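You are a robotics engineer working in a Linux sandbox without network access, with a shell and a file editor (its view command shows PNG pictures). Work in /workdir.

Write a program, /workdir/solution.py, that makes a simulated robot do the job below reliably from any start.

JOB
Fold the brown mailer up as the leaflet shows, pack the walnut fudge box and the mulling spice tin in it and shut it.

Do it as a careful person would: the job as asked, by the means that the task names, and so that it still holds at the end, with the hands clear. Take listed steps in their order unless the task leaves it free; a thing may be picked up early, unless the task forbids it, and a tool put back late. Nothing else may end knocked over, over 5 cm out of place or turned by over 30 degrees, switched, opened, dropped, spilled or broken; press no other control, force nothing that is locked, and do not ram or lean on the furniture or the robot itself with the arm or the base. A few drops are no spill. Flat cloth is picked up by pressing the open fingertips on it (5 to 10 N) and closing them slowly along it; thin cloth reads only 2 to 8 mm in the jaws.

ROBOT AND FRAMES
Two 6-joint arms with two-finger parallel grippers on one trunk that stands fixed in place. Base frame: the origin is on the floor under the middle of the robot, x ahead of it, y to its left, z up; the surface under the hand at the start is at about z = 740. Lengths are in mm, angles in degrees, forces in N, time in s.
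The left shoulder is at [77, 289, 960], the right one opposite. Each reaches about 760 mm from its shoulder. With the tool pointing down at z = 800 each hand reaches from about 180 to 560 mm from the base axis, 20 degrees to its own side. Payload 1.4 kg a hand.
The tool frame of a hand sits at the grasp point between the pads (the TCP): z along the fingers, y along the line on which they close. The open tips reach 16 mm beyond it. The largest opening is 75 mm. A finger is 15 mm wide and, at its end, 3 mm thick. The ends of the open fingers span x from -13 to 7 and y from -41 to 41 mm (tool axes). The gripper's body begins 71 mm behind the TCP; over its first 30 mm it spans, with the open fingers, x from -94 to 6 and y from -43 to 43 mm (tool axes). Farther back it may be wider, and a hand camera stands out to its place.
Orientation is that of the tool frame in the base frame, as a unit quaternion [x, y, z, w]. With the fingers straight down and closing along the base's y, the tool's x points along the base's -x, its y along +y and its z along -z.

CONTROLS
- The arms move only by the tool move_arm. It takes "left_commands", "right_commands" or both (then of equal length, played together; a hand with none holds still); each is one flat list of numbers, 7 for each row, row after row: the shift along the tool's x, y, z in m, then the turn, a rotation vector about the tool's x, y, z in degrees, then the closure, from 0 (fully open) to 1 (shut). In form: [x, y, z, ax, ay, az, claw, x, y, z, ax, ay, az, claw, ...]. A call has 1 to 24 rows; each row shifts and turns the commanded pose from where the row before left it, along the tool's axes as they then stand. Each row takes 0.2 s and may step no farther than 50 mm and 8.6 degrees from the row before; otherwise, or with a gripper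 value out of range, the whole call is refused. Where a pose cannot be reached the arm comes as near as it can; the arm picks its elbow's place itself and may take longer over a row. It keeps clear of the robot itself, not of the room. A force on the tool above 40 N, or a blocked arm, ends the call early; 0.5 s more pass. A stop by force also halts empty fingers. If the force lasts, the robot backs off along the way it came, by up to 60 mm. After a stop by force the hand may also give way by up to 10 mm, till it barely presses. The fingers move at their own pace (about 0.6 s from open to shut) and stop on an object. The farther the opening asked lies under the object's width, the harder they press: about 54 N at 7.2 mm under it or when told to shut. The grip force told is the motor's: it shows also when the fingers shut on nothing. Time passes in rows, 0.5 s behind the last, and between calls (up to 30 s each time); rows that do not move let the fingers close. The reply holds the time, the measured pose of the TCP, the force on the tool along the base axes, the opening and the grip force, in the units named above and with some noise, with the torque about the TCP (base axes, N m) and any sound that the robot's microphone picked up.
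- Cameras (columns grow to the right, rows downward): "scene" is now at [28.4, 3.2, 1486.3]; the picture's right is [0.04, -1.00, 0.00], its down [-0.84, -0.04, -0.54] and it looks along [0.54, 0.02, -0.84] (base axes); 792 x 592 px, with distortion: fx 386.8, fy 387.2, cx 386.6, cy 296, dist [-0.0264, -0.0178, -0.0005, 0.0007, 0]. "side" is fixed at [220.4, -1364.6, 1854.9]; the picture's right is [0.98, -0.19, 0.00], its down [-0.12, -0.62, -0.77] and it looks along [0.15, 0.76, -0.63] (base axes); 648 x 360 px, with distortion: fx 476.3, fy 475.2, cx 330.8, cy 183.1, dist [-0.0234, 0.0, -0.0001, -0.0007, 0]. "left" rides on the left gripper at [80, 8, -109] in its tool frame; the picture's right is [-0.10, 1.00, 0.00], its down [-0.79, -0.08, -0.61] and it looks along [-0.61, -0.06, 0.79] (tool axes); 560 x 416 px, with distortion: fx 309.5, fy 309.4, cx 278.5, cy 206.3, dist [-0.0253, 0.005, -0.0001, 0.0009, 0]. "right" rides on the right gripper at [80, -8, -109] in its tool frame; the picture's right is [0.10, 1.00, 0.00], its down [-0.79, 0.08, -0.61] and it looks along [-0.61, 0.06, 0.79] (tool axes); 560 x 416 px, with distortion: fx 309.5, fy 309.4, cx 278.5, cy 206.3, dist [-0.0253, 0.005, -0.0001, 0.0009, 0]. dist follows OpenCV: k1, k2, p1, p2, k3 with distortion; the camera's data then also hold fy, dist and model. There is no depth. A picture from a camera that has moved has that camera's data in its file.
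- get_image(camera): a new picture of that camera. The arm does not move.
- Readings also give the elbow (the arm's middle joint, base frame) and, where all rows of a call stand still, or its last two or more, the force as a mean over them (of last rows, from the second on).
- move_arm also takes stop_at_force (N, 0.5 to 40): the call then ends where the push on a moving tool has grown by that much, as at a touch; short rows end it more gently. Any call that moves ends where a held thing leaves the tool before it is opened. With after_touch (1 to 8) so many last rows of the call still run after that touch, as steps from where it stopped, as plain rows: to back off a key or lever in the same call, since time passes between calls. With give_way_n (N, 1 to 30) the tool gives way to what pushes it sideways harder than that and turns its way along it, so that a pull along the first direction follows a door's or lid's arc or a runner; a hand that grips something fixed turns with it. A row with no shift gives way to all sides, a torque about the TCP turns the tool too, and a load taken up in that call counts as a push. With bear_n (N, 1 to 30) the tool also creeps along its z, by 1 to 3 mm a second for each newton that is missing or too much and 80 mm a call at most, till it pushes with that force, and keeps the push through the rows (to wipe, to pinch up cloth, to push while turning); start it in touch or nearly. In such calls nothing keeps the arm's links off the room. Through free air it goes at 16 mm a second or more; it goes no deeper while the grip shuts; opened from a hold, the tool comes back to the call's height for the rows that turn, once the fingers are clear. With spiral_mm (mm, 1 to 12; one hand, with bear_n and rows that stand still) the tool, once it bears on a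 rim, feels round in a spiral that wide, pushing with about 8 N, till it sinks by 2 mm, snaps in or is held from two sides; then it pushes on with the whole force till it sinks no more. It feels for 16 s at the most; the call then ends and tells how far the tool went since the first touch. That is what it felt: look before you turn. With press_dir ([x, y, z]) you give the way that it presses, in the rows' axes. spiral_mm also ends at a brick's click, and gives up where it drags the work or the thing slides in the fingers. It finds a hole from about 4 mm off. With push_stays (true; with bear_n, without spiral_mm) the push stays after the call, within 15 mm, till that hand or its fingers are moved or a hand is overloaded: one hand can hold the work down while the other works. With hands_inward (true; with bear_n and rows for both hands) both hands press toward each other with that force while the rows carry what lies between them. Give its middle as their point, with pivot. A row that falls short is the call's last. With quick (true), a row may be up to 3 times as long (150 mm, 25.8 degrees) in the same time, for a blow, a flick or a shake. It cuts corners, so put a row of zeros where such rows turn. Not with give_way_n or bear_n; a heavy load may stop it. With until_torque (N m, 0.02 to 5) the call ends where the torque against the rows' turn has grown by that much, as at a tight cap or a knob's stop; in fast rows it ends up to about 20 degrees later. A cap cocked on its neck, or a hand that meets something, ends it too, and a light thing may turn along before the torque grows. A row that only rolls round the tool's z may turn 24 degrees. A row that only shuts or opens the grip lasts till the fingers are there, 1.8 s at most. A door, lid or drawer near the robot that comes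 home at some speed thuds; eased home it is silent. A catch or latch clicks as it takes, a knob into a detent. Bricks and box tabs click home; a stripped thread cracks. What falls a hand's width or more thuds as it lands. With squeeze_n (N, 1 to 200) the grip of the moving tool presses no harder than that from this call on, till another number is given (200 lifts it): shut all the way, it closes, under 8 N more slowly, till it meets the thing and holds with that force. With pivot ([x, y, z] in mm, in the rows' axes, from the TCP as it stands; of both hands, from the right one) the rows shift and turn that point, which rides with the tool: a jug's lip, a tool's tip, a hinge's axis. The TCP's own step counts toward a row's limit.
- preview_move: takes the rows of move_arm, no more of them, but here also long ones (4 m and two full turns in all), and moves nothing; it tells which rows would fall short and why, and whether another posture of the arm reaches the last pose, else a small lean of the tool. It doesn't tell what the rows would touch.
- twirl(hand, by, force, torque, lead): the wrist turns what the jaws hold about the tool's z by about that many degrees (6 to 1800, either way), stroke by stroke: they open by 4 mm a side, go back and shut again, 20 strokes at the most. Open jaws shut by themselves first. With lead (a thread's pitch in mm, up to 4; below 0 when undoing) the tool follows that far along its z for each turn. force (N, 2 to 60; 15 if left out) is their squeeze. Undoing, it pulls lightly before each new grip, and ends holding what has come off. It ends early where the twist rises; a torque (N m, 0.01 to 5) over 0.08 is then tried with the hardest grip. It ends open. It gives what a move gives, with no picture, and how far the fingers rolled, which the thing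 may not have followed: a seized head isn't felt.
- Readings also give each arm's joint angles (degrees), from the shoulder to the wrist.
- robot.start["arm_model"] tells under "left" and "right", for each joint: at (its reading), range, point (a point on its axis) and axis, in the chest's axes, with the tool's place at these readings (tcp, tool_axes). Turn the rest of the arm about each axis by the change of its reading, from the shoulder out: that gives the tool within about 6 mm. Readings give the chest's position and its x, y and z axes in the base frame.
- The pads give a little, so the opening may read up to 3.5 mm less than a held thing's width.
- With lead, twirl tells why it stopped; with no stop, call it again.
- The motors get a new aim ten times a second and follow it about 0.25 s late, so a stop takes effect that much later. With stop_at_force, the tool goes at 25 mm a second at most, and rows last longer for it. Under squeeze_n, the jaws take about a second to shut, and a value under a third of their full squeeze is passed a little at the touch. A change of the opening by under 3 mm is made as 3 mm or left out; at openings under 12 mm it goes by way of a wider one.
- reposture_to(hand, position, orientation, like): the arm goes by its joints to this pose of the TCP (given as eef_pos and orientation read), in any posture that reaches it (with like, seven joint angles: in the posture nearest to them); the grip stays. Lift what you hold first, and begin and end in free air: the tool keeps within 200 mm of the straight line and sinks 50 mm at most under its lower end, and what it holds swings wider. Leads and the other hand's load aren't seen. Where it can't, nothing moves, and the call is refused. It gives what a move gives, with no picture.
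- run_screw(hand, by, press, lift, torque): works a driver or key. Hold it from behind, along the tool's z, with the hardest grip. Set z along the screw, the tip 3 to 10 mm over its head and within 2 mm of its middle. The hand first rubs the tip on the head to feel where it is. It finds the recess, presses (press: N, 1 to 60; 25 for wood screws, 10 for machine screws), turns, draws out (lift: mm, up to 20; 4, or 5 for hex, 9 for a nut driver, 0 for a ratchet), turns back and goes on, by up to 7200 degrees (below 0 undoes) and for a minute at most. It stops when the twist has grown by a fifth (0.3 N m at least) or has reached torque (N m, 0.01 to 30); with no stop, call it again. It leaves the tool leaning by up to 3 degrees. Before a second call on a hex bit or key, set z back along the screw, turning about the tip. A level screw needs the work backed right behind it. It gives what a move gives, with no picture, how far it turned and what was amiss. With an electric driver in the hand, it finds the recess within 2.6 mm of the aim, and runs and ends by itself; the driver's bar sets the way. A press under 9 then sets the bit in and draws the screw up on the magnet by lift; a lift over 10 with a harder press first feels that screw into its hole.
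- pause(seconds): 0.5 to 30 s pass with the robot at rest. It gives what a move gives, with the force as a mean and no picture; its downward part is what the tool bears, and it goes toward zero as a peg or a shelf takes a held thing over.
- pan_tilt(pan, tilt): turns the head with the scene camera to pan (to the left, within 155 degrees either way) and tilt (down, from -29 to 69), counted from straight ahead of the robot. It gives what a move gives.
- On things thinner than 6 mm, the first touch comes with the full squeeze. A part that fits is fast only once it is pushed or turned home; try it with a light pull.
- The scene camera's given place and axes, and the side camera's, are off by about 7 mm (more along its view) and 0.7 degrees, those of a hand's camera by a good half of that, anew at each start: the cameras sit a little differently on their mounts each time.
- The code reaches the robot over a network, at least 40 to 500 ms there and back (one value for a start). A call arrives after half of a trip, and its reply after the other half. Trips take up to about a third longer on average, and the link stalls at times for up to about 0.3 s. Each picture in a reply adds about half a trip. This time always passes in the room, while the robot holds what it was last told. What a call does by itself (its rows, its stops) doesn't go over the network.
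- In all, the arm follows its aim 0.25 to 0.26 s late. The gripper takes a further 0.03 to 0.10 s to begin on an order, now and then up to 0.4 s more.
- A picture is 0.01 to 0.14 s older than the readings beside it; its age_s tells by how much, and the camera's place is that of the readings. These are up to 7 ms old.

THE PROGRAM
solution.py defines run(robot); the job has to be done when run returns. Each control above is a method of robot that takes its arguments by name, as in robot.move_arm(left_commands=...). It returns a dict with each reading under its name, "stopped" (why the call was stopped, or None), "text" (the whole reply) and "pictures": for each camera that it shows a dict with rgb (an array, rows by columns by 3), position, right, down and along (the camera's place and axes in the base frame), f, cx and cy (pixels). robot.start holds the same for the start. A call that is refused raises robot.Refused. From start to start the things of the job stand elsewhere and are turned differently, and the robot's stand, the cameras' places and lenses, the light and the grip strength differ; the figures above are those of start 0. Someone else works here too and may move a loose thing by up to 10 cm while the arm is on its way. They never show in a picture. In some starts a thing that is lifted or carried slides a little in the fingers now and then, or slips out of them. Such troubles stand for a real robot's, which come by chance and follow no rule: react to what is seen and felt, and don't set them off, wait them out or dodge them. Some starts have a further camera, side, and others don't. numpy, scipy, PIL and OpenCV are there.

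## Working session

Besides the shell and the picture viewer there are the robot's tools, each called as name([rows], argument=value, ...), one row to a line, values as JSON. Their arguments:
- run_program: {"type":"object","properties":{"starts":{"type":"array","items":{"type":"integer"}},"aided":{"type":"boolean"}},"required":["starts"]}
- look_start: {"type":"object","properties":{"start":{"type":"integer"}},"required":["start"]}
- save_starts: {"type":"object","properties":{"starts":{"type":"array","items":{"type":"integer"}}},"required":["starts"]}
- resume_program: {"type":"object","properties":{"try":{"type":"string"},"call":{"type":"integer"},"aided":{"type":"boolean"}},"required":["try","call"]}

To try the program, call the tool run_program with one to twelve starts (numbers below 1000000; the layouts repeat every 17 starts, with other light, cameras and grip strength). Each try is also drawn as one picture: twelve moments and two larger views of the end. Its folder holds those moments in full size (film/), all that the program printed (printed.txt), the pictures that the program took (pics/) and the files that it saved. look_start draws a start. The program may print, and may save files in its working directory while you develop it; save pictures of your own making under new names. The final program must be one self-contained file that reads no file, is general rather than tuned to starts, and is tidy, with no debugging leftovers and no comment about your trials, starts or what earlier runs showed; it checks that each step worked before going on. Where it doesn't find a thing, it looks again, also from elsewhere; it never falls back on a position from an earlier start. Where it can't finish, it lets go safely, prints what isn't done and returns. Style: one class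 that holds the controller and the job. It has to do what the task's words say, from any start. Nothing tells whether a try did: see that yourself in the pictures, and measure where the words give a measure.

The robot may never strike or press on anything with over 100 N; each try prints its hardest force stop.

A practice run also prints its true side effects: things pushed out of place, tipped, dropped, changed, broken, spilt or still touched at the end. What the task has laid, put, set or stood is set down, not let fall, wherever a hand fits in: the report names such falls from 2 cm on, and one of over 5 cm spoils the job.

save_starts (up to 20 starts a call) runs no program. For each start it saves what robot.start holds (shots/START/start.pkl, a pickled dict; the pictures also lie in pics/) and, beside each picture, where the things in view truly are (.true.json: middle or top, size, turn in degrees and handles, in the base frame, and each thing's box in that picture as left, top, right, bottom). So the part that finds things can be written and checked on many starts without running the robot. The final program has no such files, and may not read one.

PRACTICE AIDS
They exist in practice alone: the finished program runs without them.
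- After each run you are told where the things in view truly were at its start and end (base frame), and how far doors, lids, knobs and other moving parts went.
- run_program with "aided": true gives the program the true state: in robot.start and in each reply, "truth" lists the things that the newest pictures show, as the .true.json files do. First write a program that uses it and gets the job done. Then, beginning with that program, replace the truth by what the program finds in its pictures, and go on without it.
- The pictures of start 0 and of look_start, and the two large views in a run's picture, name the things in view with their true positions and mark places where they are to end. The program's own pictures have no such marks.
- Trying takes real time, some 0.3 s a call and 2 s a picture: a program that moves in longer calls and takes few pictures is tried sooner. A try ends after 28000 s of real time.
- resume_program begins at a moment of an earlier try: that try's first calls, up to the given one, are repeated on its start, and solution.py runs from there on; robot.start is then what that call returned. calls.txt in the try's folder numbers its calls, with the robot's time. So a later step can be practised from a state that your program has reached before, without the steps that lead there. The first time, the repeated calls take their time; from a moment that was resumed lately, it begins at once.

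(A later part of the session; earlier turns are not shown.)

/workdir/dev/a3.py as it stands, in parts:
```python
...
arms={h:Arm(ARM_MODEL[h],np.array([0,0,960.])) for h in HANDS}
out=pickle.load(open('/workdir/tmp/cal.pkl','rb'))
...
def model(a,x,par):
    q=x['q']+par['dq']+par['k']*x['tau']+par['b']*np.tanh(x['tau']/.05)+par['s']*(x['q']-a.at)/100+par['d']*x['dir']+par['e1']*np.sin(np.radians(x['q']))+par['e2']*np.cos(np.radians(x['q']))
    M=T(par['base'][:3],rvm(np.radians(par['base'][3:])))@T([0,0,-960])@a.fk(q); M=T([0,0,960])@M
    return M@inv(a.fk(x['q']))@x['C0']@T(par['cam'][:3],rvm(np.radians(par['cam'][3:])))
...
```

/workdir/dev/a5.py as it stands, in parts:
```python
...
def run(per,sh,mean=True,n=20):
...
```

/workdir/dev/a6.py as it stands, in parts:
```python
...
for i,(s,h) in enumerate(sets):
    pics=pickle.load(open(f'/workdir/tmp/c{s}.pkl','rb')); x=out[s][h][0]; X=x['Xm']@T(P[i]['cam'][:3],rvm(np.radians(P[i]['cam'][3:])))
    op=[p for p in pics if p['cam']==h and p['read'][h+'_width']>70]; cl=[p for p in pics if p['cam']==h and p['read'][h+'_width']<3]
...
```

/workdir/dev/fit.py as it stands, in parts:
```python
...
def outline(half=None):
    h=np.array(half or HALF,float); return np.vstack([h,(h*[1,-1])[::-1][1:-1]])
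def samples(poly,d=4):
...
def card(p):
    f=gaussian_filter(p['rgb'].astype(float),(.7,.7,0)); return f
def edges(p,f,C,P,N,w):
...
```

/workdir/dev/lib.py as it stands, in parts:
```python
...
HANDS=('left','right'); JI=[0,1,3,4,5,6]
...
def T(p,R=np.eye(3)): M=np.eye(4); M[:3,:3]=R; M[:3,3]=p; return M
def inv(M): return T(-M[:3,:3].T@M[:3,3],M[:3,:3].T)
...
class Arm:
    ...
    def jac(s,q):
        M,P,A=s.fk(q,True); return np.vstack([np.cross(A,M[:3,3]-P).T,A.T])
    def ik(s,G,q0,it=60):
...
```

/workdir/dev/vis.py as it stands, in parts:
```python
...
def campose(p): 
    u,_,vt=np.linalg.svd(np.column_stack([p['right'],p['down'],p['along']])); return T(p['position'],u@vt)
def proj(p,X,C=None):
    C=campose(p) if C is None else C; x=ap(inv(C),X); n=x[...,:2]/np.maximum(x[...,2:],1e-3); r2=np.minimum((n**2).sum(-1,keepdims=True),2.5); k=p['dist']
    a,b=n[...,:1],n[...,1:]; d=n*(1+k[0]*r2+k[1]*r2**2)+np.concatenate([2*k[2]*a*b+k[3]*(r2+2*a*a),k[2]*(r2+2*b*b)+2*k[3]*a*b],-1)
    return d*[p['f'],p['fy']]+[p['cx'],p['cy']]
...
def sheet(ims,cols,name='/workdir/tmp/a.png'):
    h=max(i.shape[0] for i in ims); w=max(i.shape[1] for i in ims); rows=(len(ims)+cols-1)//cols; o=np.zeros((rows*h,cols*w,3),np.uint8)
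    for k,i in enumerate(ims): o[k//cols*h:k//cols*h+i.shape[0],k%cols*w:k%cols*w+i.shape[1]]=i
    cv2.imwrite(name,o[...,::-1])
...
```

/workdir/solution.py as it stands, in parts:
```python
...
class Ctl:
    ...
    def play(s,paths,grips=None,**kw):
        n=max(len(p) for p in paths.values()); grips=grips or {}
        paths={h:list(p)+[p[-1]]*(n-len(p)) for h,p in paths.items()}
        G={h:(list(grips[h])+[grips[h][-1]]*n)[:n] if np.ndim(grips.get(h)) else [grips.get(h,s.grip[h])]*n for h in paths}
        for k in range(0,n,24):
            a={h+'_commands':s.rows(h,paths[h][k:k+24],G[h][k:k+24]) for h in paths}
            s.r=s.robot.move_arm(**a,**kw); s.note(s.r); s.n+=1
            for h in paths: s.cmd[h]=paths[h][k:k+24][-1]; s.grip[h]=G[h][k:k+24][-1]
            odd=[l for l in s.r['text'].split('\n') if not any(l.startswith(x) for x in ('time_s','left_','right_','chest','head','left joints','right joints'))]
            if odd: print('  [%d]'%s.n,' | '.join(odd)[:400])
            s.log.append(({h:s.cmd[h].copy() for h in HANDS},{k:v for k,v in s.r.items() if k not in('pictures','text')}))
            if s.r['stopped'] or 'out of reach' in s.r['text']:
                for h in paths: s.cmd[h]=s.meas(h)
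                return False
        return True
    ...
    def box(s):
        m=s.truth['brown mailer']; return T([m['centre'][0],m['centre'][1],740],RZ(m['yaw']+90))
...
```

```bash
cd /workdir; cat > dev/a8.py <<'E'
import sys,glob; sys.path.insert(0,'/workdir/dev')
from a3 import *
for f in sorted(glob.glob('/workdir/runs/*/log.pkl')):
    if '013' not in f and '010' not in f and '007' not in f: continue
    log,_=pickle.load(open(f,'rb')); n=0
    for cmd,r in log:
        if r['stopped']: continue
        for h in HANDS:
            F=np.array(r[h+'_ft_force'])
            if np.linalg.norm(F)<9 or n>6: continue
            a=arms[h]; M=T(r[h+'_eef_pos'],Rot.from_quat(r[h+'_orientation']).as_matrix()); q,_=a.ik(M,np.array(r[h+'_joint angles'])[JI]); qc,e=a.ik(cmd[h],q)
            if e>.2 or np.abs(qc-q).max()>12: continue
            J=a.jac(q); n+=1
            print(f[14:18],h[0],'F',F,'M',r[h+'_moment'],'dq',q-qc,'JtF',J[:3].T@F/1000,'JtM',J[3:].T@np.array(r[h+'_moment']))
E
python3 dev/a8.py
```

```text
007_ l F [ 4.2 -1.3  9.8] M [-0.3, 0.1, 0.02] dq [ 0.01 -0.48 -0.56  1.1  -0.67 -0.  ] JtF [-0.8  -5.39 -3.1  -0.57  0.13 -0.02] JtM [-0.02 -0.1  -0.1  -0.1  -0.3   0.02]
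007_ l F [ 4.3 -0.3 11.9] M [-0.36, 0.13, 0.04] dq [-0.05 -0.58 -0.91  1.56 -0.92  0.05] JtF [-1.21 -6.27 -3.4  -0.35  0.24 -0.06] JtM [-0.04 -0.12 -0.12 -0.12 -0.36  0.04]
007_ l F [ 4.4 -1.  10.8] M [-0.39, 0.13, 0.05] dq [-0.05 -0.58 -0.89  1.54 -0.92  0.05] JtF [-0.97 -5.86 -3.31 -0.52  0.17 -0.03] JtM [-0.05 -0.13 -0.13 -0.13 -0.39  0.05]
007_ r F [-2.5 -0.1 10.9] M [0.14, 0.37, 0.01] dq [ 0.15 -0.42 -0.47  1.13 -0.19  0.12] JtF [ 0.39 -2.56 -0.97  0.34  0.42 -0.02] JtM [ 0.01  0.15  0.15  0.15 -0.36  0.02]
007_ l F [ 3.  -0.6 12.8] M [-0.39, 0.18, 0.05] dq [-0.05 -0.58 -0.89  1.54 -0.92  0.05] JtF [-0.69 -6.52 -3.38 -0.11  0.06 -0.02] JtM [-0.05 -0.09 -0.09 -0.09 -0.42  0.05]
007_ l F [ 1.8 -0.6 11.1] M [-0.4, 0.11, 0.05] dq [-0.04 -0.64 -0.78  1.48 -0.92  0.06] JtF [-0.33 -5.54 -2.78  0.05 -0.04 -0.  ] JtM [-0.05 -0.16 -0.16 -0.16 -0.38  0.05]
007_ l F [ 1.7  0.3 12.3] M [-0.4, 0.1, 0.02] dq [-0.05 -0.58 -0.89  1.54 -0.92  0.05] JtF [-0.64 -5.97 -2.87  0.25  0.05 -0.03] JtM [-0.02 -0.16 -0.16 -0.16 -0.38  0.02]
010_ r F [-4.3  3.4 19.6] M [0.0, -0.7, 0.17] dq [ 0.38 -0.86 -0.75  2.12  0.8   0.51] JtF [ 1.69 -5.65 -2.56  0.76 -0.19  0.17] JtM [ 0.17 -0.5  -0.5  -0.5   0.48 -0.16]
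010_ r F [-3.6  3.8 22.4] M [-0.02, -0.63, 0.08] dq [ 0.32 -0.9  -0.68  2.09  0.8   0.62] JtF [ 1.65 -6.63 -3.3   0.65 -0.06  0.13] JtM [ 0.08 -0.44 -0.44 -0.44  0.45 -0.07]
010_ r F [-3.7  3.  18.6] M [0.11, -0.69, 0.22] dq [ 0.31 -0.85 -0.69  2.03  1.    0.62] JtF [ 1.47 -5.38 -2.31  0.98 -0.29  0.21] JtM [ 0.22 -0.59 -0.59 -0.59  0.39 -0.21]
010_ r F [-2.5  2.1 18. ] M [0.01, -0.74, 0.2] dq [ 0.31 -1.04 -0.34  1.72  0.99  0.32] JtF [ 1.02 -5.27 -2.18  1.15 -0.22  0.22] JtM [ 0.2  -0.57 -0.57 -0.57  0.49 -0.19]
010_ r F [ 0.3  3.6 17.5] M [0.07, -0.76, 0.26] dq [ 0.32 -0.91 -0.59  2.07  1.09  0.29] JtF [ 0.87 -5.74 -3.15  0.69 -0.26  0.17] JtM [ 0.26 -0.64 -0.64 -0.64  0.46 -0.26]
010_ r F [-0.6  1.9 16.3] M [0.13, -0.75, 0.2] dq [ 0.31 -1.03 -0.28  1.87  1.16  0.34] JtF [ 0.61 -5.04 -2.12  1.29 -0.27  0.25] JtM [ 0.2  -0.68 -0.68 -0.68  0.39 -0.23]
010_ r F [ 2.   1.7 14.3] M [0.06, -0.49, 0.03] dq [ 0.07 -1.04 -0.12  1.9   0.67  0.61] JtF [ 0.07 -4.83 -2.23  1.17 -0.21  0.23] JtM [ 0.03 -0.44 -0.44 -0.44  0.22 -0.06]
013_ l F [ 0.2  5.5 15. ] M [0.08, -0.01, 0.05] dq [-0.23 -0.66 -0.29  0.54 -2.31  0.26] JtF [-1.7  -5.28 -2.21 -0.33 -0.73  0.15] JtM [-0.05  0.03  0.03  0.03  0.09  0.03]
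013_ l F [-6.9  5.5 30.4] M [0.17, 0.22, 0.0] dq [-0.13 -1.3  -0.7   2.37 -0.2  -0.23] JtF [ 0.26 -9.55 -3.3   0.36  0.16 -0.09] JtM [ 0.    0.28  0.28  0.28 -0.03 -0.03]
013_ r F [-1.3 -0.7  9.5] M [0.02, 0.01, -0.03] dq [ 0.02 -0.21 -0.99  1.56  0.07 -0.03] JtF [ 0.13 -3.14 -1.07  0.72  0.14  0.05] JtM [-0.03 -0.01 -0.01 -0.01 -0.02  0.03]
013_ l F [-0.1  0.4 10.5] M [0.03, 0.01, 0.01] dq [ 0.07 -0.5  -0.29  0.94  0.17  0.03] JtF [-0.08 -2.62 -1.28  0.34 -0.32 -0.02] JtM [-0.01  0.02  0.02  0.02  0.02  0.01]
013_ l F [-2.1  1.  10.8] M [0.03, -0.03, 0.06] dq [-0.02 -0.56 -0.11  0.73 -0.15  0.13] JtF [ 0.23 -2.79 -0.61  1.01 -0.2   0.01] JtM [-0.06 -0.   -0.   -0.    0.04  0.06]
013_ l F [-1.4  0.8  9.1] M [0.0, 0.03, 0.0] dq [ 0.11 -0.32 -0.42  0.89 -0.05 -0.02] JtF [-0.03 -1.98 -0.7   0.27 -0.33 -0.06] JtM [ 0.    0.03  0.03  0.03 -0.01 -0.  ]
013_ l F [-1.3  3.8  8.3] M [0.04, 0.03, -0.03] dq [-0.04 -0.63 -0.04  0.36 -0.86  0.39] JtF [-0.69 -1.64 -0.21  0.01 -0.32  0.04] JtM [ 0.03  0.04  0.04  0.04  0.02 -0.02]
013_ l F [ 1.   0.4 10.6] M [-0.09, -0.06, 0.0] dq [ 0.14 -0.38  0.01  0.04  2.33 -0.43] JtF [-0.24 -2.48 -0.98  0.73  0.76 -0.18] JtM [ 0.   -0.11 -0.11 -0.11 -0.01  0.03]
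013_ r F [0.3 0.5 9. ] M [0.01, 0.0, -0.01] dq [ 0.16 -0.44 -0.48  0.98  0.1   0.09] JtF [ 0.04 -3.97 -1.95  0.24 -0.15  0.01] JtM [-0.01 -0.01 -0.01 -0.01 -0.01  0.01]
013_ r F [-1.2 -1.4  9.8] M [0.06, 0.0, -0.01] dq [-0.12 -0.69 -0.22  1.3   0.12 -0.23] JtF [ 0.13 -3.8  -1.32  0.83  0.15  0.05] JtM [-0.01 -0.05 -0.05 -0.05 -0.03  0.01]
```

```bash
cd /workdir; cat > dev/a9.py <<'E'
import sys; sys.path.insert(0,'/workdir/dev')
from fit import *
from a5 import run,sets,out,arms
np.set_printoptions(precision=2, suppress=True, linewidth=190)
Pp,mod=run(['dq','bt','cam','br'],['k','sbr','scale','b','d'])
P,N=samples(outline(),2); acc=[]
for i,(s,h) in enumerate(sets):
    pics=pickle.load(open(f'/workdir/tmp/c{s}.pkl','rb'))
    for x in out[s][h]:
        p=pics[x['i']]; C=inv(p['B'])@p['C']; f=card(p); e,n,ok=edges(p,f,C,P,N,3)
        uv=proj(p,P,C); px=((proj(p,P+N,C)-uv)*n).sum(1); side=((proj(p,P-[0,0,3],C)-uv)*n).sum(1)
        acc.append(np.column_stack([np.arange(len(P)),((e-uv)*n).sum(1),px,side])[ok])
A=np.vstack(acc); A=A[np.abs(A[:,1])<3]
for lo,hi in((-9,-3),(-3,-2),(-2,-1),(-1,0),(0,1),(1,2),(2,3),(3,4),(4,9)):
    m=(A[:,3]>=lo)&(A[:,3]<hi); print('side px',lo,hi,m.sum(),np.median(A[m,1]).round(2),np.percentile(A[m,1],[20,80]))
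p=pickle.load(open('/workdir/tmp/c0.pkl','rb'))[10]; C=inv(p['B'])@p['C']; im=cv2.resize(p['rgb'],None,fx=2.5,fy=2.5,interpolation=cv2.INTER_CUBIC)
for q in (proj(p,P[::3],C)+.5)*2.5-.5:
    if abs(q).max()<3000: cv2.circle(im,(int(round(q[0])),int(round(q[1]))),1,(255,0,0),-1)
sheet([im],1)
E
python3 dev/a9.py | tail -9
```

```text
side px -9 -3 6481 0.04 [-0.23  0.37]
side px -3 -2 13677 0.01 [-0.33  0.27]
side px -2 -1 7034 -0.04 [-0.43  0.31]
side px -1 0 4638 -0.05 [-0.43  0.36]
side px 0 1 3173 -0.02 [-0.48  0.52]
side px 1 2 2349 0.11 [-0.4   0.65]
side px 2 3 1290 0.04 [-0.44  0.61]
side px 3 4 431 0.14 [-0.31  0.83]
side px 4 9 92 0.34 [-0.    0.67]
```

View /workdir/tmp/a.png

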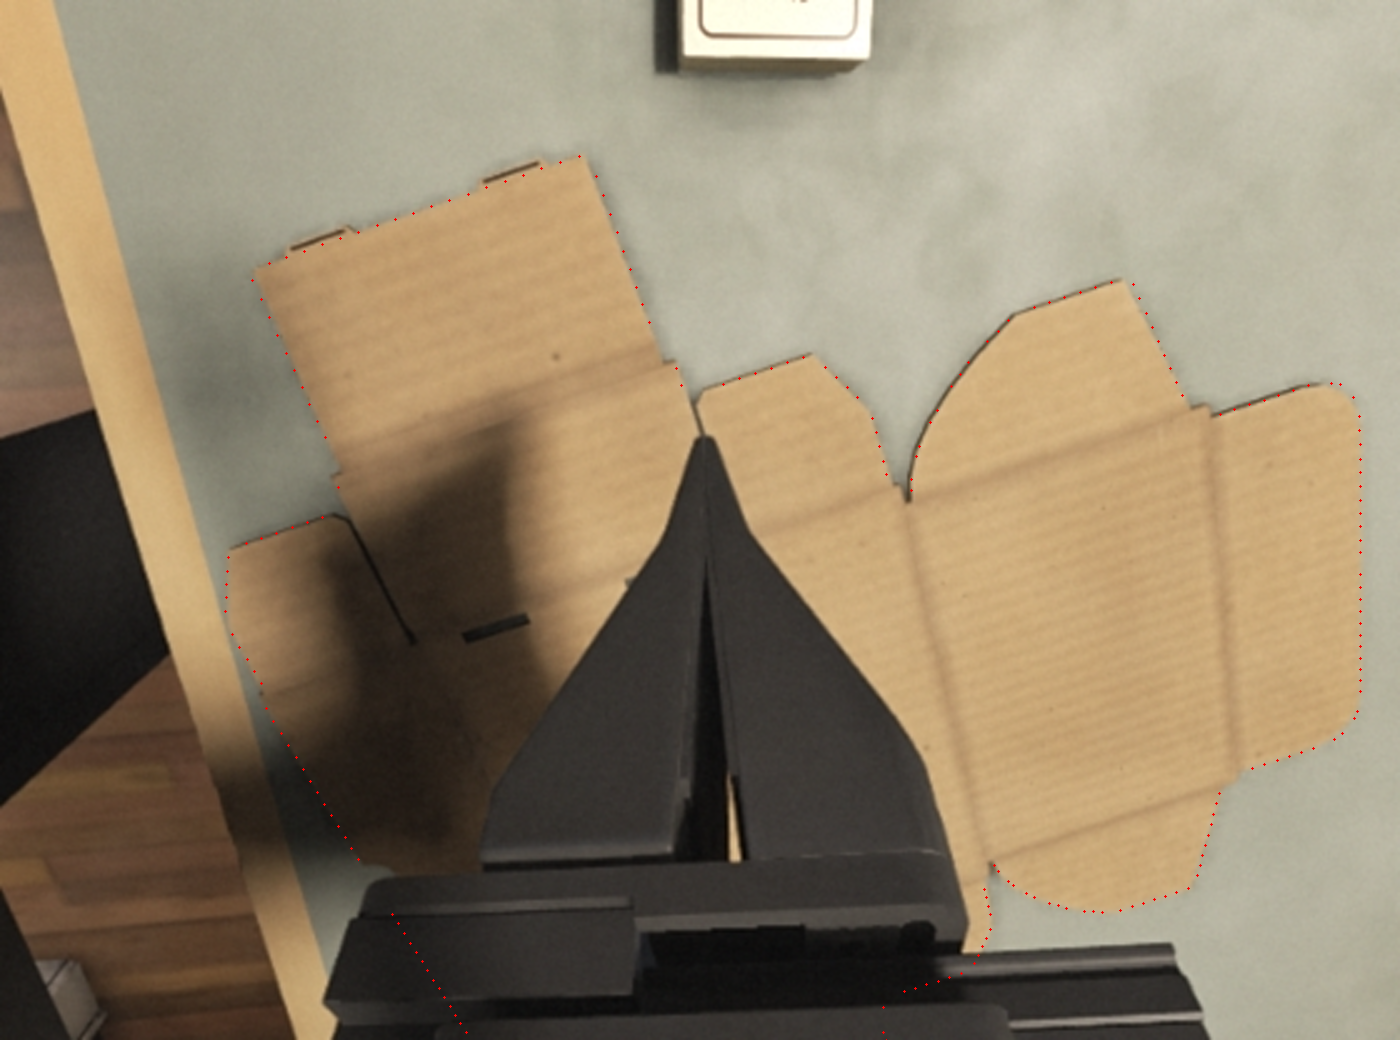

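```bash
mkdir -p /workdir/src; cd /workdir; cat > src/0_head.py <<'E'
"""Fold a one-piece mailer with two arms, pack two things in it and shut it.

Lengths are in mm and angles in degrees. The mailer's frame has its origin on the table under
the middle of its floor, with u toward the lid, v to the left and z up.
"""
from collections import namedtuple

import cv2
import numpy as np
from scipy.ndimage import gaussian_filter, map_coordinates
from scipy.optimize import least_squares
from scipy.spatial.transform import Rotation

LEFT, RIGHT = 1, -1
NAME = {LEFT: 'left', RIGHT: 'right'}
TABLE = 740.0
CARD = 3.0

# The arms: the joints that move, their stiffness (N m/rad), flex (deg/N m) and play (deg).
JOINTS = [0, 1, 3, 4, 5, 6]
STIFFNESS = np.array([350, 420, 300, 18, 17, 15.])
FLEX = np.array([0, .02, .08, .2, .1, .06])
PLAY = np.array([0, 0, 0, .14, .1, .1])
OPEN = 75.0
TIP = np.array([0, 0, 16.])
# What is calibrated for each arm, with its spread: joint zeros, the base's shift and tilt,
# the camera's shift and turn on its mount, and a common scale.
SPREAD = np.array([4] * 6 + [15] * 3 + [.3] * 2 + [4, 4, 6] + [.5] * 3 + [.003])
TYPICAL = np.array([0] * 9 + [-.1, -.8] + [0] * 6 + [.005])

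# The left half of the flat blank's outline, from the front wall round to the tuck flap.
OUTLINE = [(-110.5, 0), (-112, 5), (-116, 9), (-121.5, 10.5), (-121.5, 95), (-118, 95), (-118, 124),
           (-103.5, 148.3), (-66, 148.3), (-62, 144.5), (-62, 95), (-59.5, 98), (-59.5, 161), (-56, 161),
           (-56, 168), (-54.5, 227), (54.5, 227), (56, 168), (56, 161), (59.5, 161), (59.5, 98), (62, 95),
           (62, 144.5), (66, 148.3), (103.5, 148.3), (118, 124), (118, 95), (121.5, 95), (124, 87),
           (127, 98), (133, 108.5), (143, 120), (156, 131), (172, 140), (212, 140), (228, 87), (236, 87),
           (236, 82), (277, 82), (287, 77), (291.5, 67), (291.5, 0)]

# A waypoint of a hand: its true pose, the jaws' opening, and the force that it is to bear.
Key = namedtuple('Key', 'pose width force', defaults=(None, (0, 0, 0)))


class Stuck(Exception):
    """A step that cannot be done or did not work."""


def unit(v):
    return np.asarray(v, float) / np.linalg.norm(v)


def turn(vector):
    """The rotation matrix of a rotation vector given in degrees."""
    return cv2.Rodrigues(np.radians(np.asarray(vector, float)))[0]


def turn_of(matrix):
    """The rotation vector, in degrees, of a rotation matrix."""
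    if np.trace(matrix) < 2.99:
        return np.degrees(cv2.Rodrigues(np.ascontiguousarray(matrix))[0].ravel())
    return np.degrees((matrix - matrix.T)[[2, 0, 1], [1, 2, 0]] / 2)


def rx(angle):
    return turn([angle, 0, 0])


def ry(angle):
    return turn([0, angle, 0])


def rz(angle):
    return turn([0, 0, angle])


def pose(point, axes=np.eye(3)):
    matrix = np.eye(4)
    matrix[:3, :3], matrix[:3, 3] = axes, point
    return matrix


def inverse(matrix):
    return pose(-matrix[:3, :3].T @ matrix[:3, 3], matrix[:3, :3].T)


def place(matrix, points):
    return np.asarray(points, float) @ matrix[:3, :3].T + matrix[:3, 3]


def twist(six):
    """The pose of a shift and a rotation vector."""
    return pose(six[:3], turn(six[3:]))


def twist_of(matrix):
    return np.r_[matrix[:3, 3], turn_of(matrix[:3, :3])]


def nearest_rotation(matrix):
    u, _, vt = np.linalg.svd(matrix)
    return u @ vt


def raised(matrix, height):
    return pose([0, 0, height]) @ matrix


DOWN = np.diag([-1., 1, -1])


class MailerJob:
    """The controller of the two arms and the job that they do."""

E
cat > src/1_arm.py <<'E'
    def __init__(self, robot):
        self.robot = robot
        self.reply = robot.start
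        self.model, self.mount, self.error = {}, {}, {}
        self.command, self.key, self.joints, self.trim = {}, {}, {}, {}
        chest = np.array([0, 0, robot.start['chest position'][2]])
        for hand, name in NAME.items():
            arm = robot.start['arm_model'][name]
            self.model[hand] = dict(
                at=np.array(arm['at'], float)[JOINTS], range=np.array(arm['range'], float)[JOINTS],
                point=np.array(arm['point'], float)[JOINTS] + chest,
                axis=[unit(arm['axis'][j]) for j in JOINTS],
                tool=pose(arm['tcp'] + chest, nearest_rotation(np.array(arm['tool_axes']).T)))
            self.mount[hand] = inverse(self.reading(hand)) @ self.given_pose(robot.start['pictures'][name])
            self.error[hand] = TYPICAL.copy()
            self.rebase(hand)
        self.scene_fix = np.eye(4)
        self.box = None

    # ---------------------------------------------------------------- kinematics

    def chain(self, hand, q):
        """The tool's pose as the motors would read it, with the joints' places and axes."""
        arm, matrix, points, axes = self.model[hand], np.eye(4), [], []
        for point, axis, angle in zip(arm['point'], arm['axis'], q - arm['at']):
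            points.append(place(matrix, point))
            axes.append(matrix[:3, :3] @ axis)
            spin = turn(axis * angle)
            matrix = matrix @ pose(point - spin @ point, spin)
        return matrix @ arm['tool'], np.array(points), np.array(axes)

    def torques(self, hand, q, force):
        """The joints' torques (N m) from the arm's weight and from a force on the fingertips."""
        tool, points, axes = self.chain(hand, q)
        middles = [*(points[1:4] + points[2:5]) / 2, points[5], place(tool, [-35, 0, -95])]
        weights = -9.81 * np.array([0, 1.2, 1., .45, .35, .75])
        beyond = np.cumsum(weights[::-1])[::-1]
        moments = np.cumsum((np.vstack([points[0], middles]) * weights[:, None])[::-1], 0)[::-1]
        levers = moments - points * beyond[:, None]
        weight = axes[:, 0] * levers[:, 1] - axes[:, 1] * levers[:, 0]
        return weight / 1000, np.cross(axes, place(tool, TIP) - points) @ np.asarray(force, float) / 1000

    def sag(self, hand, q, force=(0, 0, 0)):
        """How far the links lie from the motors' angles under their load."""
        torque = sum(self.torques(hand, q, force))
        return FLEX * torque + PLAY * np.tanh(torque / .05)

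    def base(self, hand, error):
        shoulder = self.model[hand]['point'][1] * [0, 0, 1]
        return pose(shoulder + error[6:9], turn([*error[9:11], 0])) @ pose(-shoulder)

    def true_pose(self, hand, q, force=(0, 0, 0)):
        error = self.error[hand]
        return self.base(hand, error) @ self.chain(hand, q + error[:6] + self.sag(hand, q, force))[0]

    def solve(self, hand, goal, q):
        """The joint angles near q at which the motors read the goal, and how far they miss it."""
        weight, limits = np.array([1, 1, 1, 3.5, 3.5, 3.5]), self.model[hand]['range']
        for _ in range(60):
            tool, points, axes = self.chain(hand, q)
            miss = np.r_[goal[:3, 3] - tool[:3, 3], turn_of(goal[:3, :3] @ tool[:3, :3].T)] * weight
            if np.linalg.norm(miss) < .03:
                break
            jacobian = np.vstack([np.radians(np.cross(axes, tool[:3, 3] - points)).T, axes.T]) * weight[:, None]
            step = np.linalg.solve(jacobian.T @ jacobian + .008 * np.eye(6), jacobian.T @ miss)
            q = np.clip(q + step * min(1, 20 / np.abs(step).max()), limits[:, 0] - 12, limits[:, 1] + 12)
        return q, np.linalg.norm(miss)

    def motors_for(self, hand, goal, q=None, force=(0, 0, 0)):
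        """The motor angles that truly bring the tool to the goal, and their least room to a limit."""
        error, limits = self.error[hand], self.model[hand]['range']
        q = np.array([20, 30, 90, 50, 90, 0.]) if q is None else q
        links, miss = self.solve(hand, inverse(self.base(hand, error)) @ goal, q + error[:6])
        q = links - error[:6]
        q = q - self.sag(hand, q, force)
        return q, min((q - limits[:, 0]).min(), (limits[:, 1] - q).min()) if miss < .5 else -99

    def reading(self, hand):
        name = NAME[hand]
        return pose(self.reply[name + '_eef_pos'], Rotation.from_quat(self.reply[name + '_orientation']).as_matrix())

    def motors(self, hand):
        return self.solve(hand, self.reading(hand), np.array(self.reply[NAME[hand] + '_joint angles'])[JOINTS])[0]

    def where(self, hand):
        """Where the tool truly is."""
        return self.true_pose(hand, self.motors(hand), self.key[hand].force)

    def felt(self, hand):
        return np.array(self.reply[NAME[hand] + '_ft_force'])

    def opening(self, hand):
        return self.reply[NAME[hand] + '_width']

    # ---------------------------------------------------------------- motion

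    def rebase(self, hand):
        """Go on from where the hand has got to."""
        self.command[hand], self.joints[hand], self.trim[hand] = self.reading(hand), self.motors(hand), np.zeros(6)
        width = self.key[hand].width if hand in self.key else self.opening(hand)
        self.key[hand] = Key(self.true_pose(hand, self.joints[hand]), width)

    def play(self, rows, **options):
        """Send each hand through its rows, each a waypoint with the motor angles that reach it."""
        count = max(map(len, rows.values()))
        for first in range(0, count, 24):
            commands = {}
            for hand, path in rows.items():
                numbers = []
                for key, q in (path + path[-1:] * count)[first:min(first + 24, count)]:
                    give = np.degrees(self.torques(hand, q, key.force)[1] / STIFFNESS)
                    limits = self.model[hand]['range']
                    aim = self.chain(hand, np.clip(q - give + self.trim[hand], limits[:, 0] + .3, limits[:, 1] - .3))[0]
                    step = twist_of(inverse(self.command[hand]) @ aim)
                    numbers += [*step[:3] / 1000, *step[3:], np.clip(1 - key.width / OPEN, 0, 1)]
                    self.command[hand], self.key[hand], self.joints[hand] = aim, key, q
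                commands[NAME[hand] + '_commands'] = [float(number) for number in numbers]
            self.reply = self.robot.move_arm(**commands, **options)
            if self.reply['stopped'] or 'out of reach' in self.reply['text']:
                for hand in rows:
                    self.rebase(hand)
                raise Stuck(f"a move was cut short ({self.reply['stopped'] or 'out of reach'})")

    def rows(self, hand, keys, step, by_joints):
        """Cut the way through the waypoints into rows of about the given length."""
        path, last, q = [], self.key[hand], self.joints[hand]
        for key in keys if isinstance(keys, list) else [keys]:
            key = key if isinstance(key, Key) else Key(key)
            key = key._replace(width=last.width if key.width is None else key.width, force=np.array(key.force, float))
            start, end = q, self.motors_for(hand, key.pose, q, key.force)[0]
            ends = place(last.pose, TIP), place(key.pose, TIP)
            spin = turn_of(last.pose[:3, :3].T @ key.pose[:3, :3])
            needs = [np.linalg.norm(ends[1] - ends[0]) / step, np.linalg.norm(spin) / min(6, step * .7),
                     np.abs(end - start).max() / 5 * by_joints, np.linalg.norm(key.force - last.force) / 8, 1]
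            for share in np.linspace(0, 1, int(np.ceil(max(needs) - 1e-6)) + 1)[1:]:
                force = last.force + share * (key.force - last.force)
                if by_joints:
                    q = start + share * (end - start)
                    goal = self.true_pose(hand, q)
                else:
                    axes = last.pose[:3, :3] @ turn(spin * share)
                    goal = pose(ends[0] + share * (ends[1] - ends[0]) - axes @ TIP, axes)
                q, room = self.motors_for(hand, goal, q, force)
                if room < 0:
                    raise Stuck(f'the {NAME[hand]} hand cannot reach {np.round(goal[:3, 3])} {np.round(q)}')
                path.append((Key(goal, last.width + share * (key.width - last.width), force), q))
            last = key
        return path

    def move(self, ways, step=8, by_joints=False, **options):
        """Move the hands through their waypoints, in straight lines unless by_joints is set."""
        self.play({hand: self.rows(hand, keys, step, by_joints) for hand, keys in ways.items()}, **options)

    def travel(self, ways):
        for hand in ways:
            self.trim[hand] = np.zeros(6)
        self.move(ways, 35, by_joints=True)

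    def hold(self, hands, rows=2, width=None, **options):
        """Stand still for some rows, with the jaws going to the given opening."""
        keys = {hand: self.key[hand] if width is None else self.key[hand]._replace(width=width) for hand in hands}
        self.play({hand: [(key, self.joints[hand])] * rows for hand, key in keys.items()}, **options)

    def settle(self, hands):
        """Make up for what the joints trail their command by."""
        for hand in hands:
            self.trim[hand] = np.clip(self.trim[hand] + self.joints[hand] - self.motors(hand), -1, 1)
        self.hold(hands, 1)

    def park(self, hands=(LEFT, RIGHT), width=None):
        self.travel({hand: Key(pose([280, 430 * hand, 960], DOWN), width) for hand in hands})

    def spot(self, side, point, axes=DOWN, tip=TIP):
        """The tool's pose with its tip at a point of the mailer, given for the left side."""
        mirror = np.diag([1., side, 1])
        axes = mirror @ axes @ mirror
        return self.box @ pose(mirror @ point - axes @ (mirror @ tip), axes)

E
cat > src/2_see.py <<'E'
    # ---------------------------------------------------------------- pictures

    @staticmethod
    def given_pose(picture):
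        axes = np.column_stack([picture['right'], picture['down'], picture['along']])
        return pose(picture['position'], nearest_rotation(axes))

    def look(self, hand=None):
        """A picture from a hand's camera, or else the head's, with the camera's true pose."""
        name = NAME.get(hand, 'scene')
        self.reply = self.robot.get_image(camera=name)
        picture = dict(self.reply['pictures'][name])
        if hand:
            picture['pose'] = self.where(hand) @ self.mount[hand] @ twist(self.error[hand][11:17])
        else:
            picture['pose'] = self.scene_fix @ self.given_pose(picture)
        picture['smooth'] = gaussian_filter(picture['rgb'].astype(np.float32), (.7, .7, 0))
        return picture

    @staticmethod
    def project(picture, points, camera=None):
        local = place(inverse(picture['pose'] if camera is None else camera), points)
        x, y = np.moveaxis(local[..., :2] / np.maximum(local[..., 2:], 1e-3), -1, 0)
        k1, k2, p1, p2 = (picture.get('dist') or [0] * 4)[:4]
        r2 = np.minimum(x * x + y * y, 2.5)
        gain = 1 + k1 * r2 + k2 * r2 * r2
        column = (x * gain + 2 * p1 * x * y + p2 * (r2 + 2 * x * x)) * picture['f'] + picture['cx']
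        row = (y * gain + p1 * (r2 + 2 * y * y) + 2 * p2 * x * y) * picture.get('fy', picture['f']) + picture['cy']
        return np.stack([column, row], -1)

    @staticmethod
    def blank_outline():
        half = np.array(OUTLINE, float)
        return np.vstack([half, (half * [1, -1])[-2:0:-1]])

    def outline_points(self):
        """Points along the flat blank's free edges, with their outward normals."""
        corners, points, normals = self.blank_outline(), [], []
        for a, b in zip(corners, np.roll(corners, -1, 0)):
            length = np.linalg.norm(b - a)
            for share in np.linspace(3, length - 3, max(2, int(length / 4))) / length if length >= 9 else []:
                u, v = a + share * (b - a)
                if not (55 < abs(u) < 63 and 95 < abs(v) < 152):
                    points.append([u, v, CARD])
                    normals.append([(a - b)[1] / length, (b - a)[0] / length, 0])
        return np.array(points), np.array(normals)

    def card_edges(self, picture, camera, points, normals, reach):
        """Where brown gives way to the table near each point: pixels, their normals, and which count."""
        pixels = self.project(picture, points, camera)
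        along = self.project(picture, points + np.cross(normals, [0, 0, 1]), camera) - pixels
        across = along[:, ::-1] * [1, -1] / (np.linalg.norm(along, axis=1)[:, None] + 1e-9)
        across *= np.sign((across * (self.project(picture, points + normals, camera) - pixels)).sum(1))[:, None]
        steps = np.arange(-reach - 4, reach + 4.1, .5)
        probes = pixels[:, None] + across[:, None] * steps[:, None]
        red, green, blue = (map_coordinates(picture['smooth'][..., k], [probes[..., 1], probes[..., 0]], order=1,
                                            mode='nearest') for k in range(3))
        light = (red + green + blue) / 3
        fall = (np.roll(red - blue, 2, 1) - np.roll(red - blue, -2, 1)) / (np.roll(light, 4, 1) + 25)
        fall[:, :8] = fall[:, -8:] = 0
        index, best = np.arange(len(points)), np.clip(fall.argmax(1), 8, len(steps) - 9)
        before, peak, after = (fall[index, best + k] for k in (-1, 0, 1))
        offset = steps[best] + np.clip(.25 * (before - after) / np.minimum(before - 2 * peak + after, -1e-6), -.5, .5)
        size = picture['rgb'].shape[1::-1]
        good = (place(inverse(camera), points)[:, 2] > 20) & ((pixels > 4) & (pixels < np.array(size) - 5)).all(1)
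        good &= (peak > .07) & (light[index, best + 8] > .35 * light[index, best - 6]) & (light[index, best - 6] > 25)
        return pixels + across * offset[:, None], across, good

    def sight_blank(self, picture, reaches=(36, 28, 20, 12, 6, 3, 3)):
        """The camera's pose in the flat blank's frame, the weight of that fit, and its count of edge points."""
        points, normals = self.outline_points()
        camera = inverse(self.box) @ picture['pose']
        for reach in reaches:
            edges, across, good = self.card_edges(picture, camera, points, normals, reach)

            def misses(x):
                pixels = self.project(picture, points[good], camera @ twist(x))
                return np.r_[((pixels - edges[good]) * across[good]).sum(1), x * np.repeat([.02, .07], 3)]

            fit = least_squares(misses, np.zeros(6), loss='cauchy', f_scale=max(.5, reach / 6))
            camera = camera @ twist(fit.x)
        slopes = np.column_stack([(misses(step) - misses(0 * step)) / 1e-3 for step in np.eye(6) * 1e-3])
        spread = np.linalg.inv(slopes.T @ slopes) * 1.5 ** 2 + np.diag(np.repeat([.3, .09], 3) ** 2)
        matched = np.abs(fit.fun[:-6]) < 1
        return camera, np.linalg.cholesky(np.linalg.inv(spread)).T, matched.sum() * (matched.sum() > .6 * good.sum())

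E
cat > src/3_cal.py <<'E'
    # ---------------------------------------------------------------- calibration

    def viewpoints(self, hand, count):
        """Well spread poses from which the hand's camera sees the blank, in a short order."""
        random, found = np.random.default_rng(1), []
        while len(found) < 6 * count:
            axes = turn([*random.normal(0, 23, 2), 0]) @ rz(random.uniform(-150, 90) * hand) @ DOWN
            sight = axes @ self.mount[hand][:3, 2]
            target = place(self.box, [random.uniform(-20, 130), random.uniform(-40, 100) * hand, 0])
            camera = target - sight * random.uniform(200, 300)
            goal = pose(camera - axes @ self.mount[hand][:3, 3], axes)
            if sight[2] > -.65 or goal[2, 3] < TABLE + 85:
                continue
            q, room = self.motors_for(hand, goal)
            ahead = np.r_[self.chain(hand, q)[1][3:, 0], camera[0], goal[0, 3]]
            if room > 9 and 225 < ahead.min() and ahead.max() < self.box[0, 3] + 260:
                found.append((q, goal))
        chosen = [min(found, key=lambda view: view[1][2, 2])]
        while len(chosen) < count:
            chosen.append(max(found, key=lambda view: min(np.linalg.norm(view[0] - q) for q, _ in chosen)))
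        order = [chosen.pop(0)]
        while chosen:
            order.append(chosen.pop(int(np.argmin([np.abs(q - order[-1][0]).max() for q, _ in chosen]))))
        return [goal for _, goal in order]

    def see_fingertips(self, hand, pictures):
        """The pixels of the open fingers' ends, which stand dark against all that was seen."""
        light = gaussian_filter(np.max([picture['rgb'].mean(2) for picture in pictures], 0), .5)
        camera, found = self.mount[hand] @ twist(self.error[hand][11:17]), []
        for side in (1, -1):
            point = np.array([5.5, side * (OPEN / 2 + 1.3), 15.5])
            column, row = self.project(pictures[0], point, camera).astype(int) - [20, 25]
            window = cv2.resize(light[row:row + 45, column:column + 40], None, fx=4, fy=4)
            rows, columns = np.nonzero(window < (np.percentile(window, 2) + np.percentile(window, 70)) / 2)
            if len(rows) and rows.min() > 8:
                top = rows < rows.min() + 5
                found.append((point, (np.array([columns[top].mean(), rows.min()]) - 1.5) / 4 + [column, row]))
        return found

    def fit_arm(self, hand, sights, tips=(), touches=()):
        """Fit the arm's errors to its sights of the blank and its fingertips, and to its touches."""
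        sags = [self.sag(hand, sight['q']) for sight in sights]

        def misses(x):
            error = TYPICAL + x * SPREAD
            base, mount, out = self.base(hand, error), self.mount[hand] @ twist(error[11:17]), [x]
            for sight, sag in zip(sights, sags):
                seen = sight['box'] @ pose(sight['camera'][:3, 3] * (1 + error[17]), sight['camera'][:3, :3])
                camera = base @ self.chain(hand, sight['q'] + error[:6] + sag)[0] @ mount
                out.append(sight['weight'] @ twist_of(inverse(seen) @ camera))
            for point, pixel in tips:
                out.append((self.project(sights[0]['picture'], point, mount) - pixel) / .6)
            for q, height in touches:
                out.append([(place(base @ self.chain(hand, q + error[:6])[0], TIP)[2] - height) / .3])
            return np.concatenate(out)

        fit = least_squares(misses, (self.error[hand] - TYPICAL) / SPREAD, loss='soft_l1', f_scale=2.5, max_nfev=8)
        self.error[hand] = TYPICAL + fit.x * SPREAD
        self.key[hand] = self.key[hand]._replace(pose=self.true_pose(hand, self.joints[hand]))
        return np.sqrt(np.mean(fit.fun ** 2))

    def calibrate(self, hand):
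        """Learn where the hand and its camera truly are, with the flat blank as the gauge."""
        sights, touches, lags = [], [], []
        for goal in self.viewpoints(hand, 12):
            self.travel({hand: [Key(goal, OPEN)] * 2})
            picture = self.look(hand)
            lags.append((self.command[hand], self.reading(hand)))
            camera, weight, count = self.sight_blank(picture)
            if count > 50:
                sights.append(dict(q=self.motors(hand), box=self.box, camera=camera, weight=weight, picture=picture))
                self.fit_arm(hand, sights)
        if len(sights) < 6:
            raise Stuck(f'the {NAME[hand]} camera does not see the blank')
        slip = least_squares(lambda x: np.ravel([twist_of(inverse(read) @ twist(x) @ aim) * np.repeat([1, 3], 3)
                                                 for aim, read in lags]), np.zeros(6)).x
        self.command[hand] = twist(slip) @ self.command[hand]
        tips = self.see_fingertips(hand, [sight['picture'] for sight in sights])
        self.fit_arm(hand, sights, tips)
        for point in ([0, 130], [40, 10], [-20, 60]):
            x, y, _ = place(self.box, [point[0], point[1] * hand, 0])
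            goal = pose([np.clip(x, 260, 420), y, TABLE + CARD + TIP[2]], rz(-20 * hand) @ DOWN)
            self.travel({hand: [Key(raised(goal, 40), 0), raised(goal, 8)]})
            self.move({hand: [goal, Key(raised(goal, -1), force=(0, 0, 10))]}, 3)
            q = self.motors(hand)
            if self.felt(hand)[2] > 5:
                touches.append((q + self.sag(hand, q, self.felt(hand)), TABLE + CARD))
            self.move({hand: [goal, raised(goal, 40)]}, 15)
        miss = self.fit_arm(hand, sights, tips, touches)
        self.park([hand])
        self.dbg_cal = (sights, tips, touches, slip, miss)
        return miss < 2.5

E
cat > dev/harness.py <<'E'


# ======================================================================== DEV
import pickle, base64, time, zlib
np.set_printoptions(precision=1, suppress=True, linewidth=170)
class Spy:
    def __init__(s, robot, n=0):
        s.r=robot; s.start=robot.start; s.n=n; s.truth={}; s.seen=[]; s.Refused=robot.Refused; s.note(robot.start); s.t=0
    def note(s,r):
        for t in r.get('truth') or []: s.truth[t['name'].replace('brown mailer ','')]=t
        s.seen=[t['name'].replace('brown mailer ','') for t in r.get('truth') or []]; s.t=r.get('time_s',0)
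    def __getattr__(s,name):
        def call(**kw):
            r=getattr(s.r,name)(**kw); s.n+=1; s.note(r)
            odd=[l for l in r['text'].split('\n') if l and not any(l.startswith(x) for x in ('time_s','left_','right_','chest','head','left joints','right joints'))]
            if odd and name!='get_image': print('  [%d]'%s.n,' | '.join(odd)[:300])
            return r
        return call
class Dev(MailerJob):
    def __init__(s, robot, state=None):
        s.pics=[]
        if state is None: MailerJob.__init__(s, Spy(robot))
        else:
            d=pickle.loads(zlib.decompress(base64.b64decode(state))); s.robot=Spy(robot,d.pop('_n')); s.robot.truth={**d.pop('_truth'),**s.robot.truth}; s.__dict__.update(d); s.reply=robot.start
    def mark(s,name):
        d={k:v for k,v in s.__dict__.items() if k not in('robot','reply','pics') and not k.startswith('dbg')}; d['_n']=s.robot.n; d['_truth']=s.robot.truth
        open(f'state_{name}.txt','w').write(base64.b64encode(zlib.compress(pickle.dumps(d))).decode()); print(f'== {name}: call {s.robot.n} t={s.robot.t} cpu={time.process_time():.0f}')
    def look(s,hand=None):
        p=MailerJob.look(s,hand); s.pics.append({**{k:v for k,v in p.items() if k!='smooth'},'n':s.robot.n,'hand':hand,'box':s.box,'truth':s.reply.get('truth'),'tools':{h:(s.where(h),s.opening(h)) for h in NAME},'q':{h:s.motors(h) for h in NAME}}); return p
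    def dump(s): pickle.dump(s.pics,open('pics.pkl','wb'))
    def show(s,h,tag=''):
        W=inverse(s.box)@s.where(h); K=inverse(s.box)@s.key[h].pose
        print(f'{s.robot.n} {tag} {NAME[h][0]} tip',place(W,TIP),'err',place(W,TIP)-place(K,TIP),'rot',turn_of(W[:3,:3]@K[:3,:3].T),'F',s.felt(h),'w',s.opening(h),'g',s.reply[NAME[h]+'_grasp_force'])
    def angles(s,tag=''):
        ab=lambda n:''.join(w[0] for w in n.split()) if ' ' in n else n
        m=s.robot.truth.get('brown mailer')
        print(f'{s.robot.n} {tag} box',m['centre'],m['yaw'],m['tilt'],' '.join(f"{ab(n)}={t['now']:.0f}" for n,t in sorted(s.robot.truth.items()) if 'now' in t and n in s.robot.seen and abs(t['now'])>=.5))
    def true_box(s):
        m=s.robot.truth['brown mailer']; return pose([m['centre'][0],m['centre'][1],TABLE],rz(m['yaw']+90))
E
cat > dev/mk.sh <<'E'
#!/bin/bash
# usage: mk.sh experiment.py [state file]
cd /workdir; cat src/[0-8]*.py dev/harness.py > solution.py
if [ -n "$2" ]; then echo "STATE='$(cat $2)'" >> solution.py; else echo "STATE=None" >> solution.py; fi
cat $1 >> solution.py; cat src/[0-8]*.py dev/harness.py > dev/job.py; python3 -c "import ast;ast.parse(open('solution.py').read())"
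E
cat > dev/e9.py <<'E'
def run(robot):
    j=Dev(robot); j.park(); p=j.look(); j.box=j.true_box()
    cam,w,n=j.sight_blank(p); j.scene_fix=j.box@cam@inverse(p['pose']); print('scene',n,(j.box@cam-p['pose'])[:3,3])
    for h in NAME:
        j.calibrate(h); s,t,to,slip,miss=j.dbg_cal
        print(len(s),len(t),len(to),'slip',np.round(slip,2).tolist(),'miss',miss); print(np.round(j.error[h],2).tolist())
        print('tips',[j.project(s[0]['picture'],a,j.mount[h]@twist(j.error[h][11:17]))-b for a,b in t],'touch',[round(place(j.base(h,j.error[h])@j.chain(h,q+j.error[h][:6])[0],TIP)[2]-z,2) for q,z in to])
    j.look(); j.angles(); j.mark('cal'); j.dump()
E
dev/mk.sh dev/e9.py
```

```text
(no output)
```

run_program(starts=[9], aided=true)

```text
start 9: the program crashed; ended at 3 s after 2 calls; force stops 0; side effects: none; picture: runs/014_start9/film.png
truly, at the start (base frame, mm): brown mailer middle [405.0, -68.0, 741.0], turned -94.0 degrees; walnut fudge box middle [436.0, 265.0, 750.0], turned -119.0 degrees; brown mailer inside top [409.0, -68.0, 743.0], turned -94.0 degrees; mulling spice tin middle [462.0, -382.0, 749.0], turned -77.0 degrees; brown mailer right outer wall middle [396.0, -198.0, 741.0], turned to -0.0 degrees (shut 90.0, open 0.0); brown mailer right front ear middle [307.0, -183.0, 741.0], turned to -0.0 degrees (shut 90.0, open 0.0); brown mailer right wall top middle [393.0, -233.0, 741.0], turned to 0.0 degrees (shut 90.0, open 0.0); brown mailer right inner wall middle [391.0, -267.0, 741.0], turned to 0.0 degrees (shut 90.0, open 0.0); brown mailer front wall middle [315.0, -62.0, 741.0], turned to 0.0 degrees (shut 90.0, open 0.0); brown mailer right back ear middle [485.0, -195.0, 741.0], turned to 0.0 degrees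 (shut 90.0, open 0.0); brown mailer back wall middle [495.0, -74.0, 741.0], turned to -0.0 degrees (shut 90.0, open 0.0); brown mailer right lid wing middle [577.0, -191.0, 741.0], turned to 0.0 degrees (shut 90.0, open 0.0); brown mailer left front ear middle [324.0, 59.0, 741.0], turned to -0.0 degrees (shut 90.0, open 0.0); brown mailer left outer wall middle [414.0, 61.0, 741.0], turned to -0.0 degrees (shut 90.0, open 0.0); brown mailer lid middle [584.0, -81.0, 741.0], turned to -0.0 degrees (shut 90.0, open 0.0); brown mailer left back ear middle [502.0, 47.0, 741.0], turned to 0.0 degrees (shut 90.0, open 0.0)
truly, at the end (base frame, mm): brown mailer middle [405.0, -68.0, 741.0], turned -94.0 degrees; walnut fudge box middle [436.0, 265.0, 750.0], turned -119.0 degrees; brown mailer inside top [409.0, -68.0, 743.0], turned -94.0 degrees; mulling spice tin middle [462.0, -382.0, 749.0], turned -77.0 degrees; brown mailer right inner wall middle [391.0, -267.0, 741.0], turned to 0.0 degrees (shut 90.0, open 0.0); brown mailer right wall top middle [393.0, -233.0, 741.0], turned to 0.0 degrees (shut 90.0, open 0.0); brown mailer right front ear middle [307.0, -183.0, 741.0], turned to -0.0 degrees (shut 90.0, open 0.0); brown mailer right outer wall middle [396.0, -198.0, 741.0], turned to -0.0 degrees (shut 90.0, open 0.0); brown mailer right back ear middle [485.0, -195.0, 741.0], turned to 0.0 degrees (shut 90.0, open 0.0); brown mailer left inner wall middle [418.0, 130.0, 741.0], turned to 0.0 degrees (shut 90.0, open 0.0); brown mailer left wall top middle [416.0, 96.0, 741.0], turned to 0.0 degrees (shut 90.0, open 0.0); brown mailer front wall middle [315.0, -62.0, 741.0], turned to 0.0 degrees (shut 90.0, open 0.0); brown mailer left front ear middle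 [324.0, 59.0, 741.0], turned to -0.0 degrees (shut 90.0, open 0.0); brown mailer right lid wing middle [577.0, -191.0, 741.0], turned to 0.0 degrees (shut 90.0, open 0.0); brown mailer left outer wall middle [414.0, 61.0, 741.0], turned to -0.0 degrees (shut 90.0, open 0.0)
truly, parts that move: brown mailer right outer wall turns from 90 (shut) to 0 (open) degrees: -0 at the start, -0 to -0 on the way, -0 at the end; brown mailer right front ear turns from 90 (shut) to 0 (open) degrees: -0 at the start, -0 to -0 on the way, -0 at the end; brown mailer right wall top turns from 90 (shut) to 0 (open) degrees: 0 at the start, 0 to 0 on the way, 0 at the end; brown mailer right inner wall turns from 90 (shut) to 0 (open) degrees: 0 at the start, 0 to 0 on the way, 0 at the end; brown mailer front wall turns from 90 (shut) to 0 (open) degrees: 0 at the start, 0 to 0 on the way, 0 at the end; brown mailer right back ear turns from 90 (shut) to 0 (open) degrees: 0 at the start, 0 to 0 on the way, 0 at the end; brown mailer back wall turns from 90 (shut) to 0 (open) degrees: -0 at the start, -0 to -0 on the way, -0 at the end; brown mailer right lid wing turns from 90 (shut) to 0 (open) degrees: 0 at the start, 0 to 0 on the way, 0 at the end
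Traceback (most recent call last):
  File "solution.py", line 511, in run
    j=Dev(robot); j.park(); p=j.look(); j.box=j.true_box()
                              ~~~~~~^^
  File "solution.py", line 498, in look
    p=MailerJob.look(s,hand); s.pics.append({**{k:v for k,v in p.items() if k!='smooth'},'n':s.robot.n,'hand':hand,'box':s.box,'truth':s.reply.get('truth'),'tools':{h:(s.where(h),s.opening(h)) for h in NAME},'q':{h:s.motors(h) for h in NAME}}); return p
                                                                                                                                                                        ~~~~~~~^^^
  File "solution.py", line 199, in where
    return self.true_pose(hand, self.motors(hand), self.key[hand].force)
                                ~~~~~~~~~~~^^^^^^
  File "solution.py", line 195, in motors
    return self.solve(hand, self.reading(hand), np.array(self.reply[NAME[hand] + '_joint angles'])[JOINTS])[0]
                            ~~~~~~~~~~~~^^^^^^
  File "solution.py", line 192, in reading
    return pose(self.reply[name + '_eef_pos'], Rotation.from_quat(self.reply[name + '_orientation']).as_matrix())
                ~~~~~~~~~~^^^^^^^^^^^^^^^^^^^
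KeyError: 'left_eef_pos'
```

```bash
cd /workdir; python3 - <<'E'
s=open('src/2_see.py').read()
s=s.replace("""        self.reply = self.robot.get_image(camera=name)
        picture = dict(self.reply['pictures'][name])
""","""        picture = dict(self.robot.get_image(camera=name)['pictures'][name])
""")
open('src/2_see.py','w').write(s)
s=open('dev/harness.py').read()
s=s.replace("'truth':s.reply.get('truth')","'truth':dict(s.robot.truth),'seen':s.robot.seen").replace("s.t=r.get('time_s',0)","s.t=r.get('time_s',getattr(s,'t',0))").replace("s.r=robot; s.start","s.t=0; s.r=robot; s.start").replace("s.note(robot.start); s.t=0","s.note(robot.start)")
s=s.replace("    def mark(s,name):\n","    def mark(s,name):\n        s.hold([LEFT],1)\n")
open('dev/harness.py','w').write(s)
E
dev/mk.sh dev/e9.py
```

```text
(no output)
```

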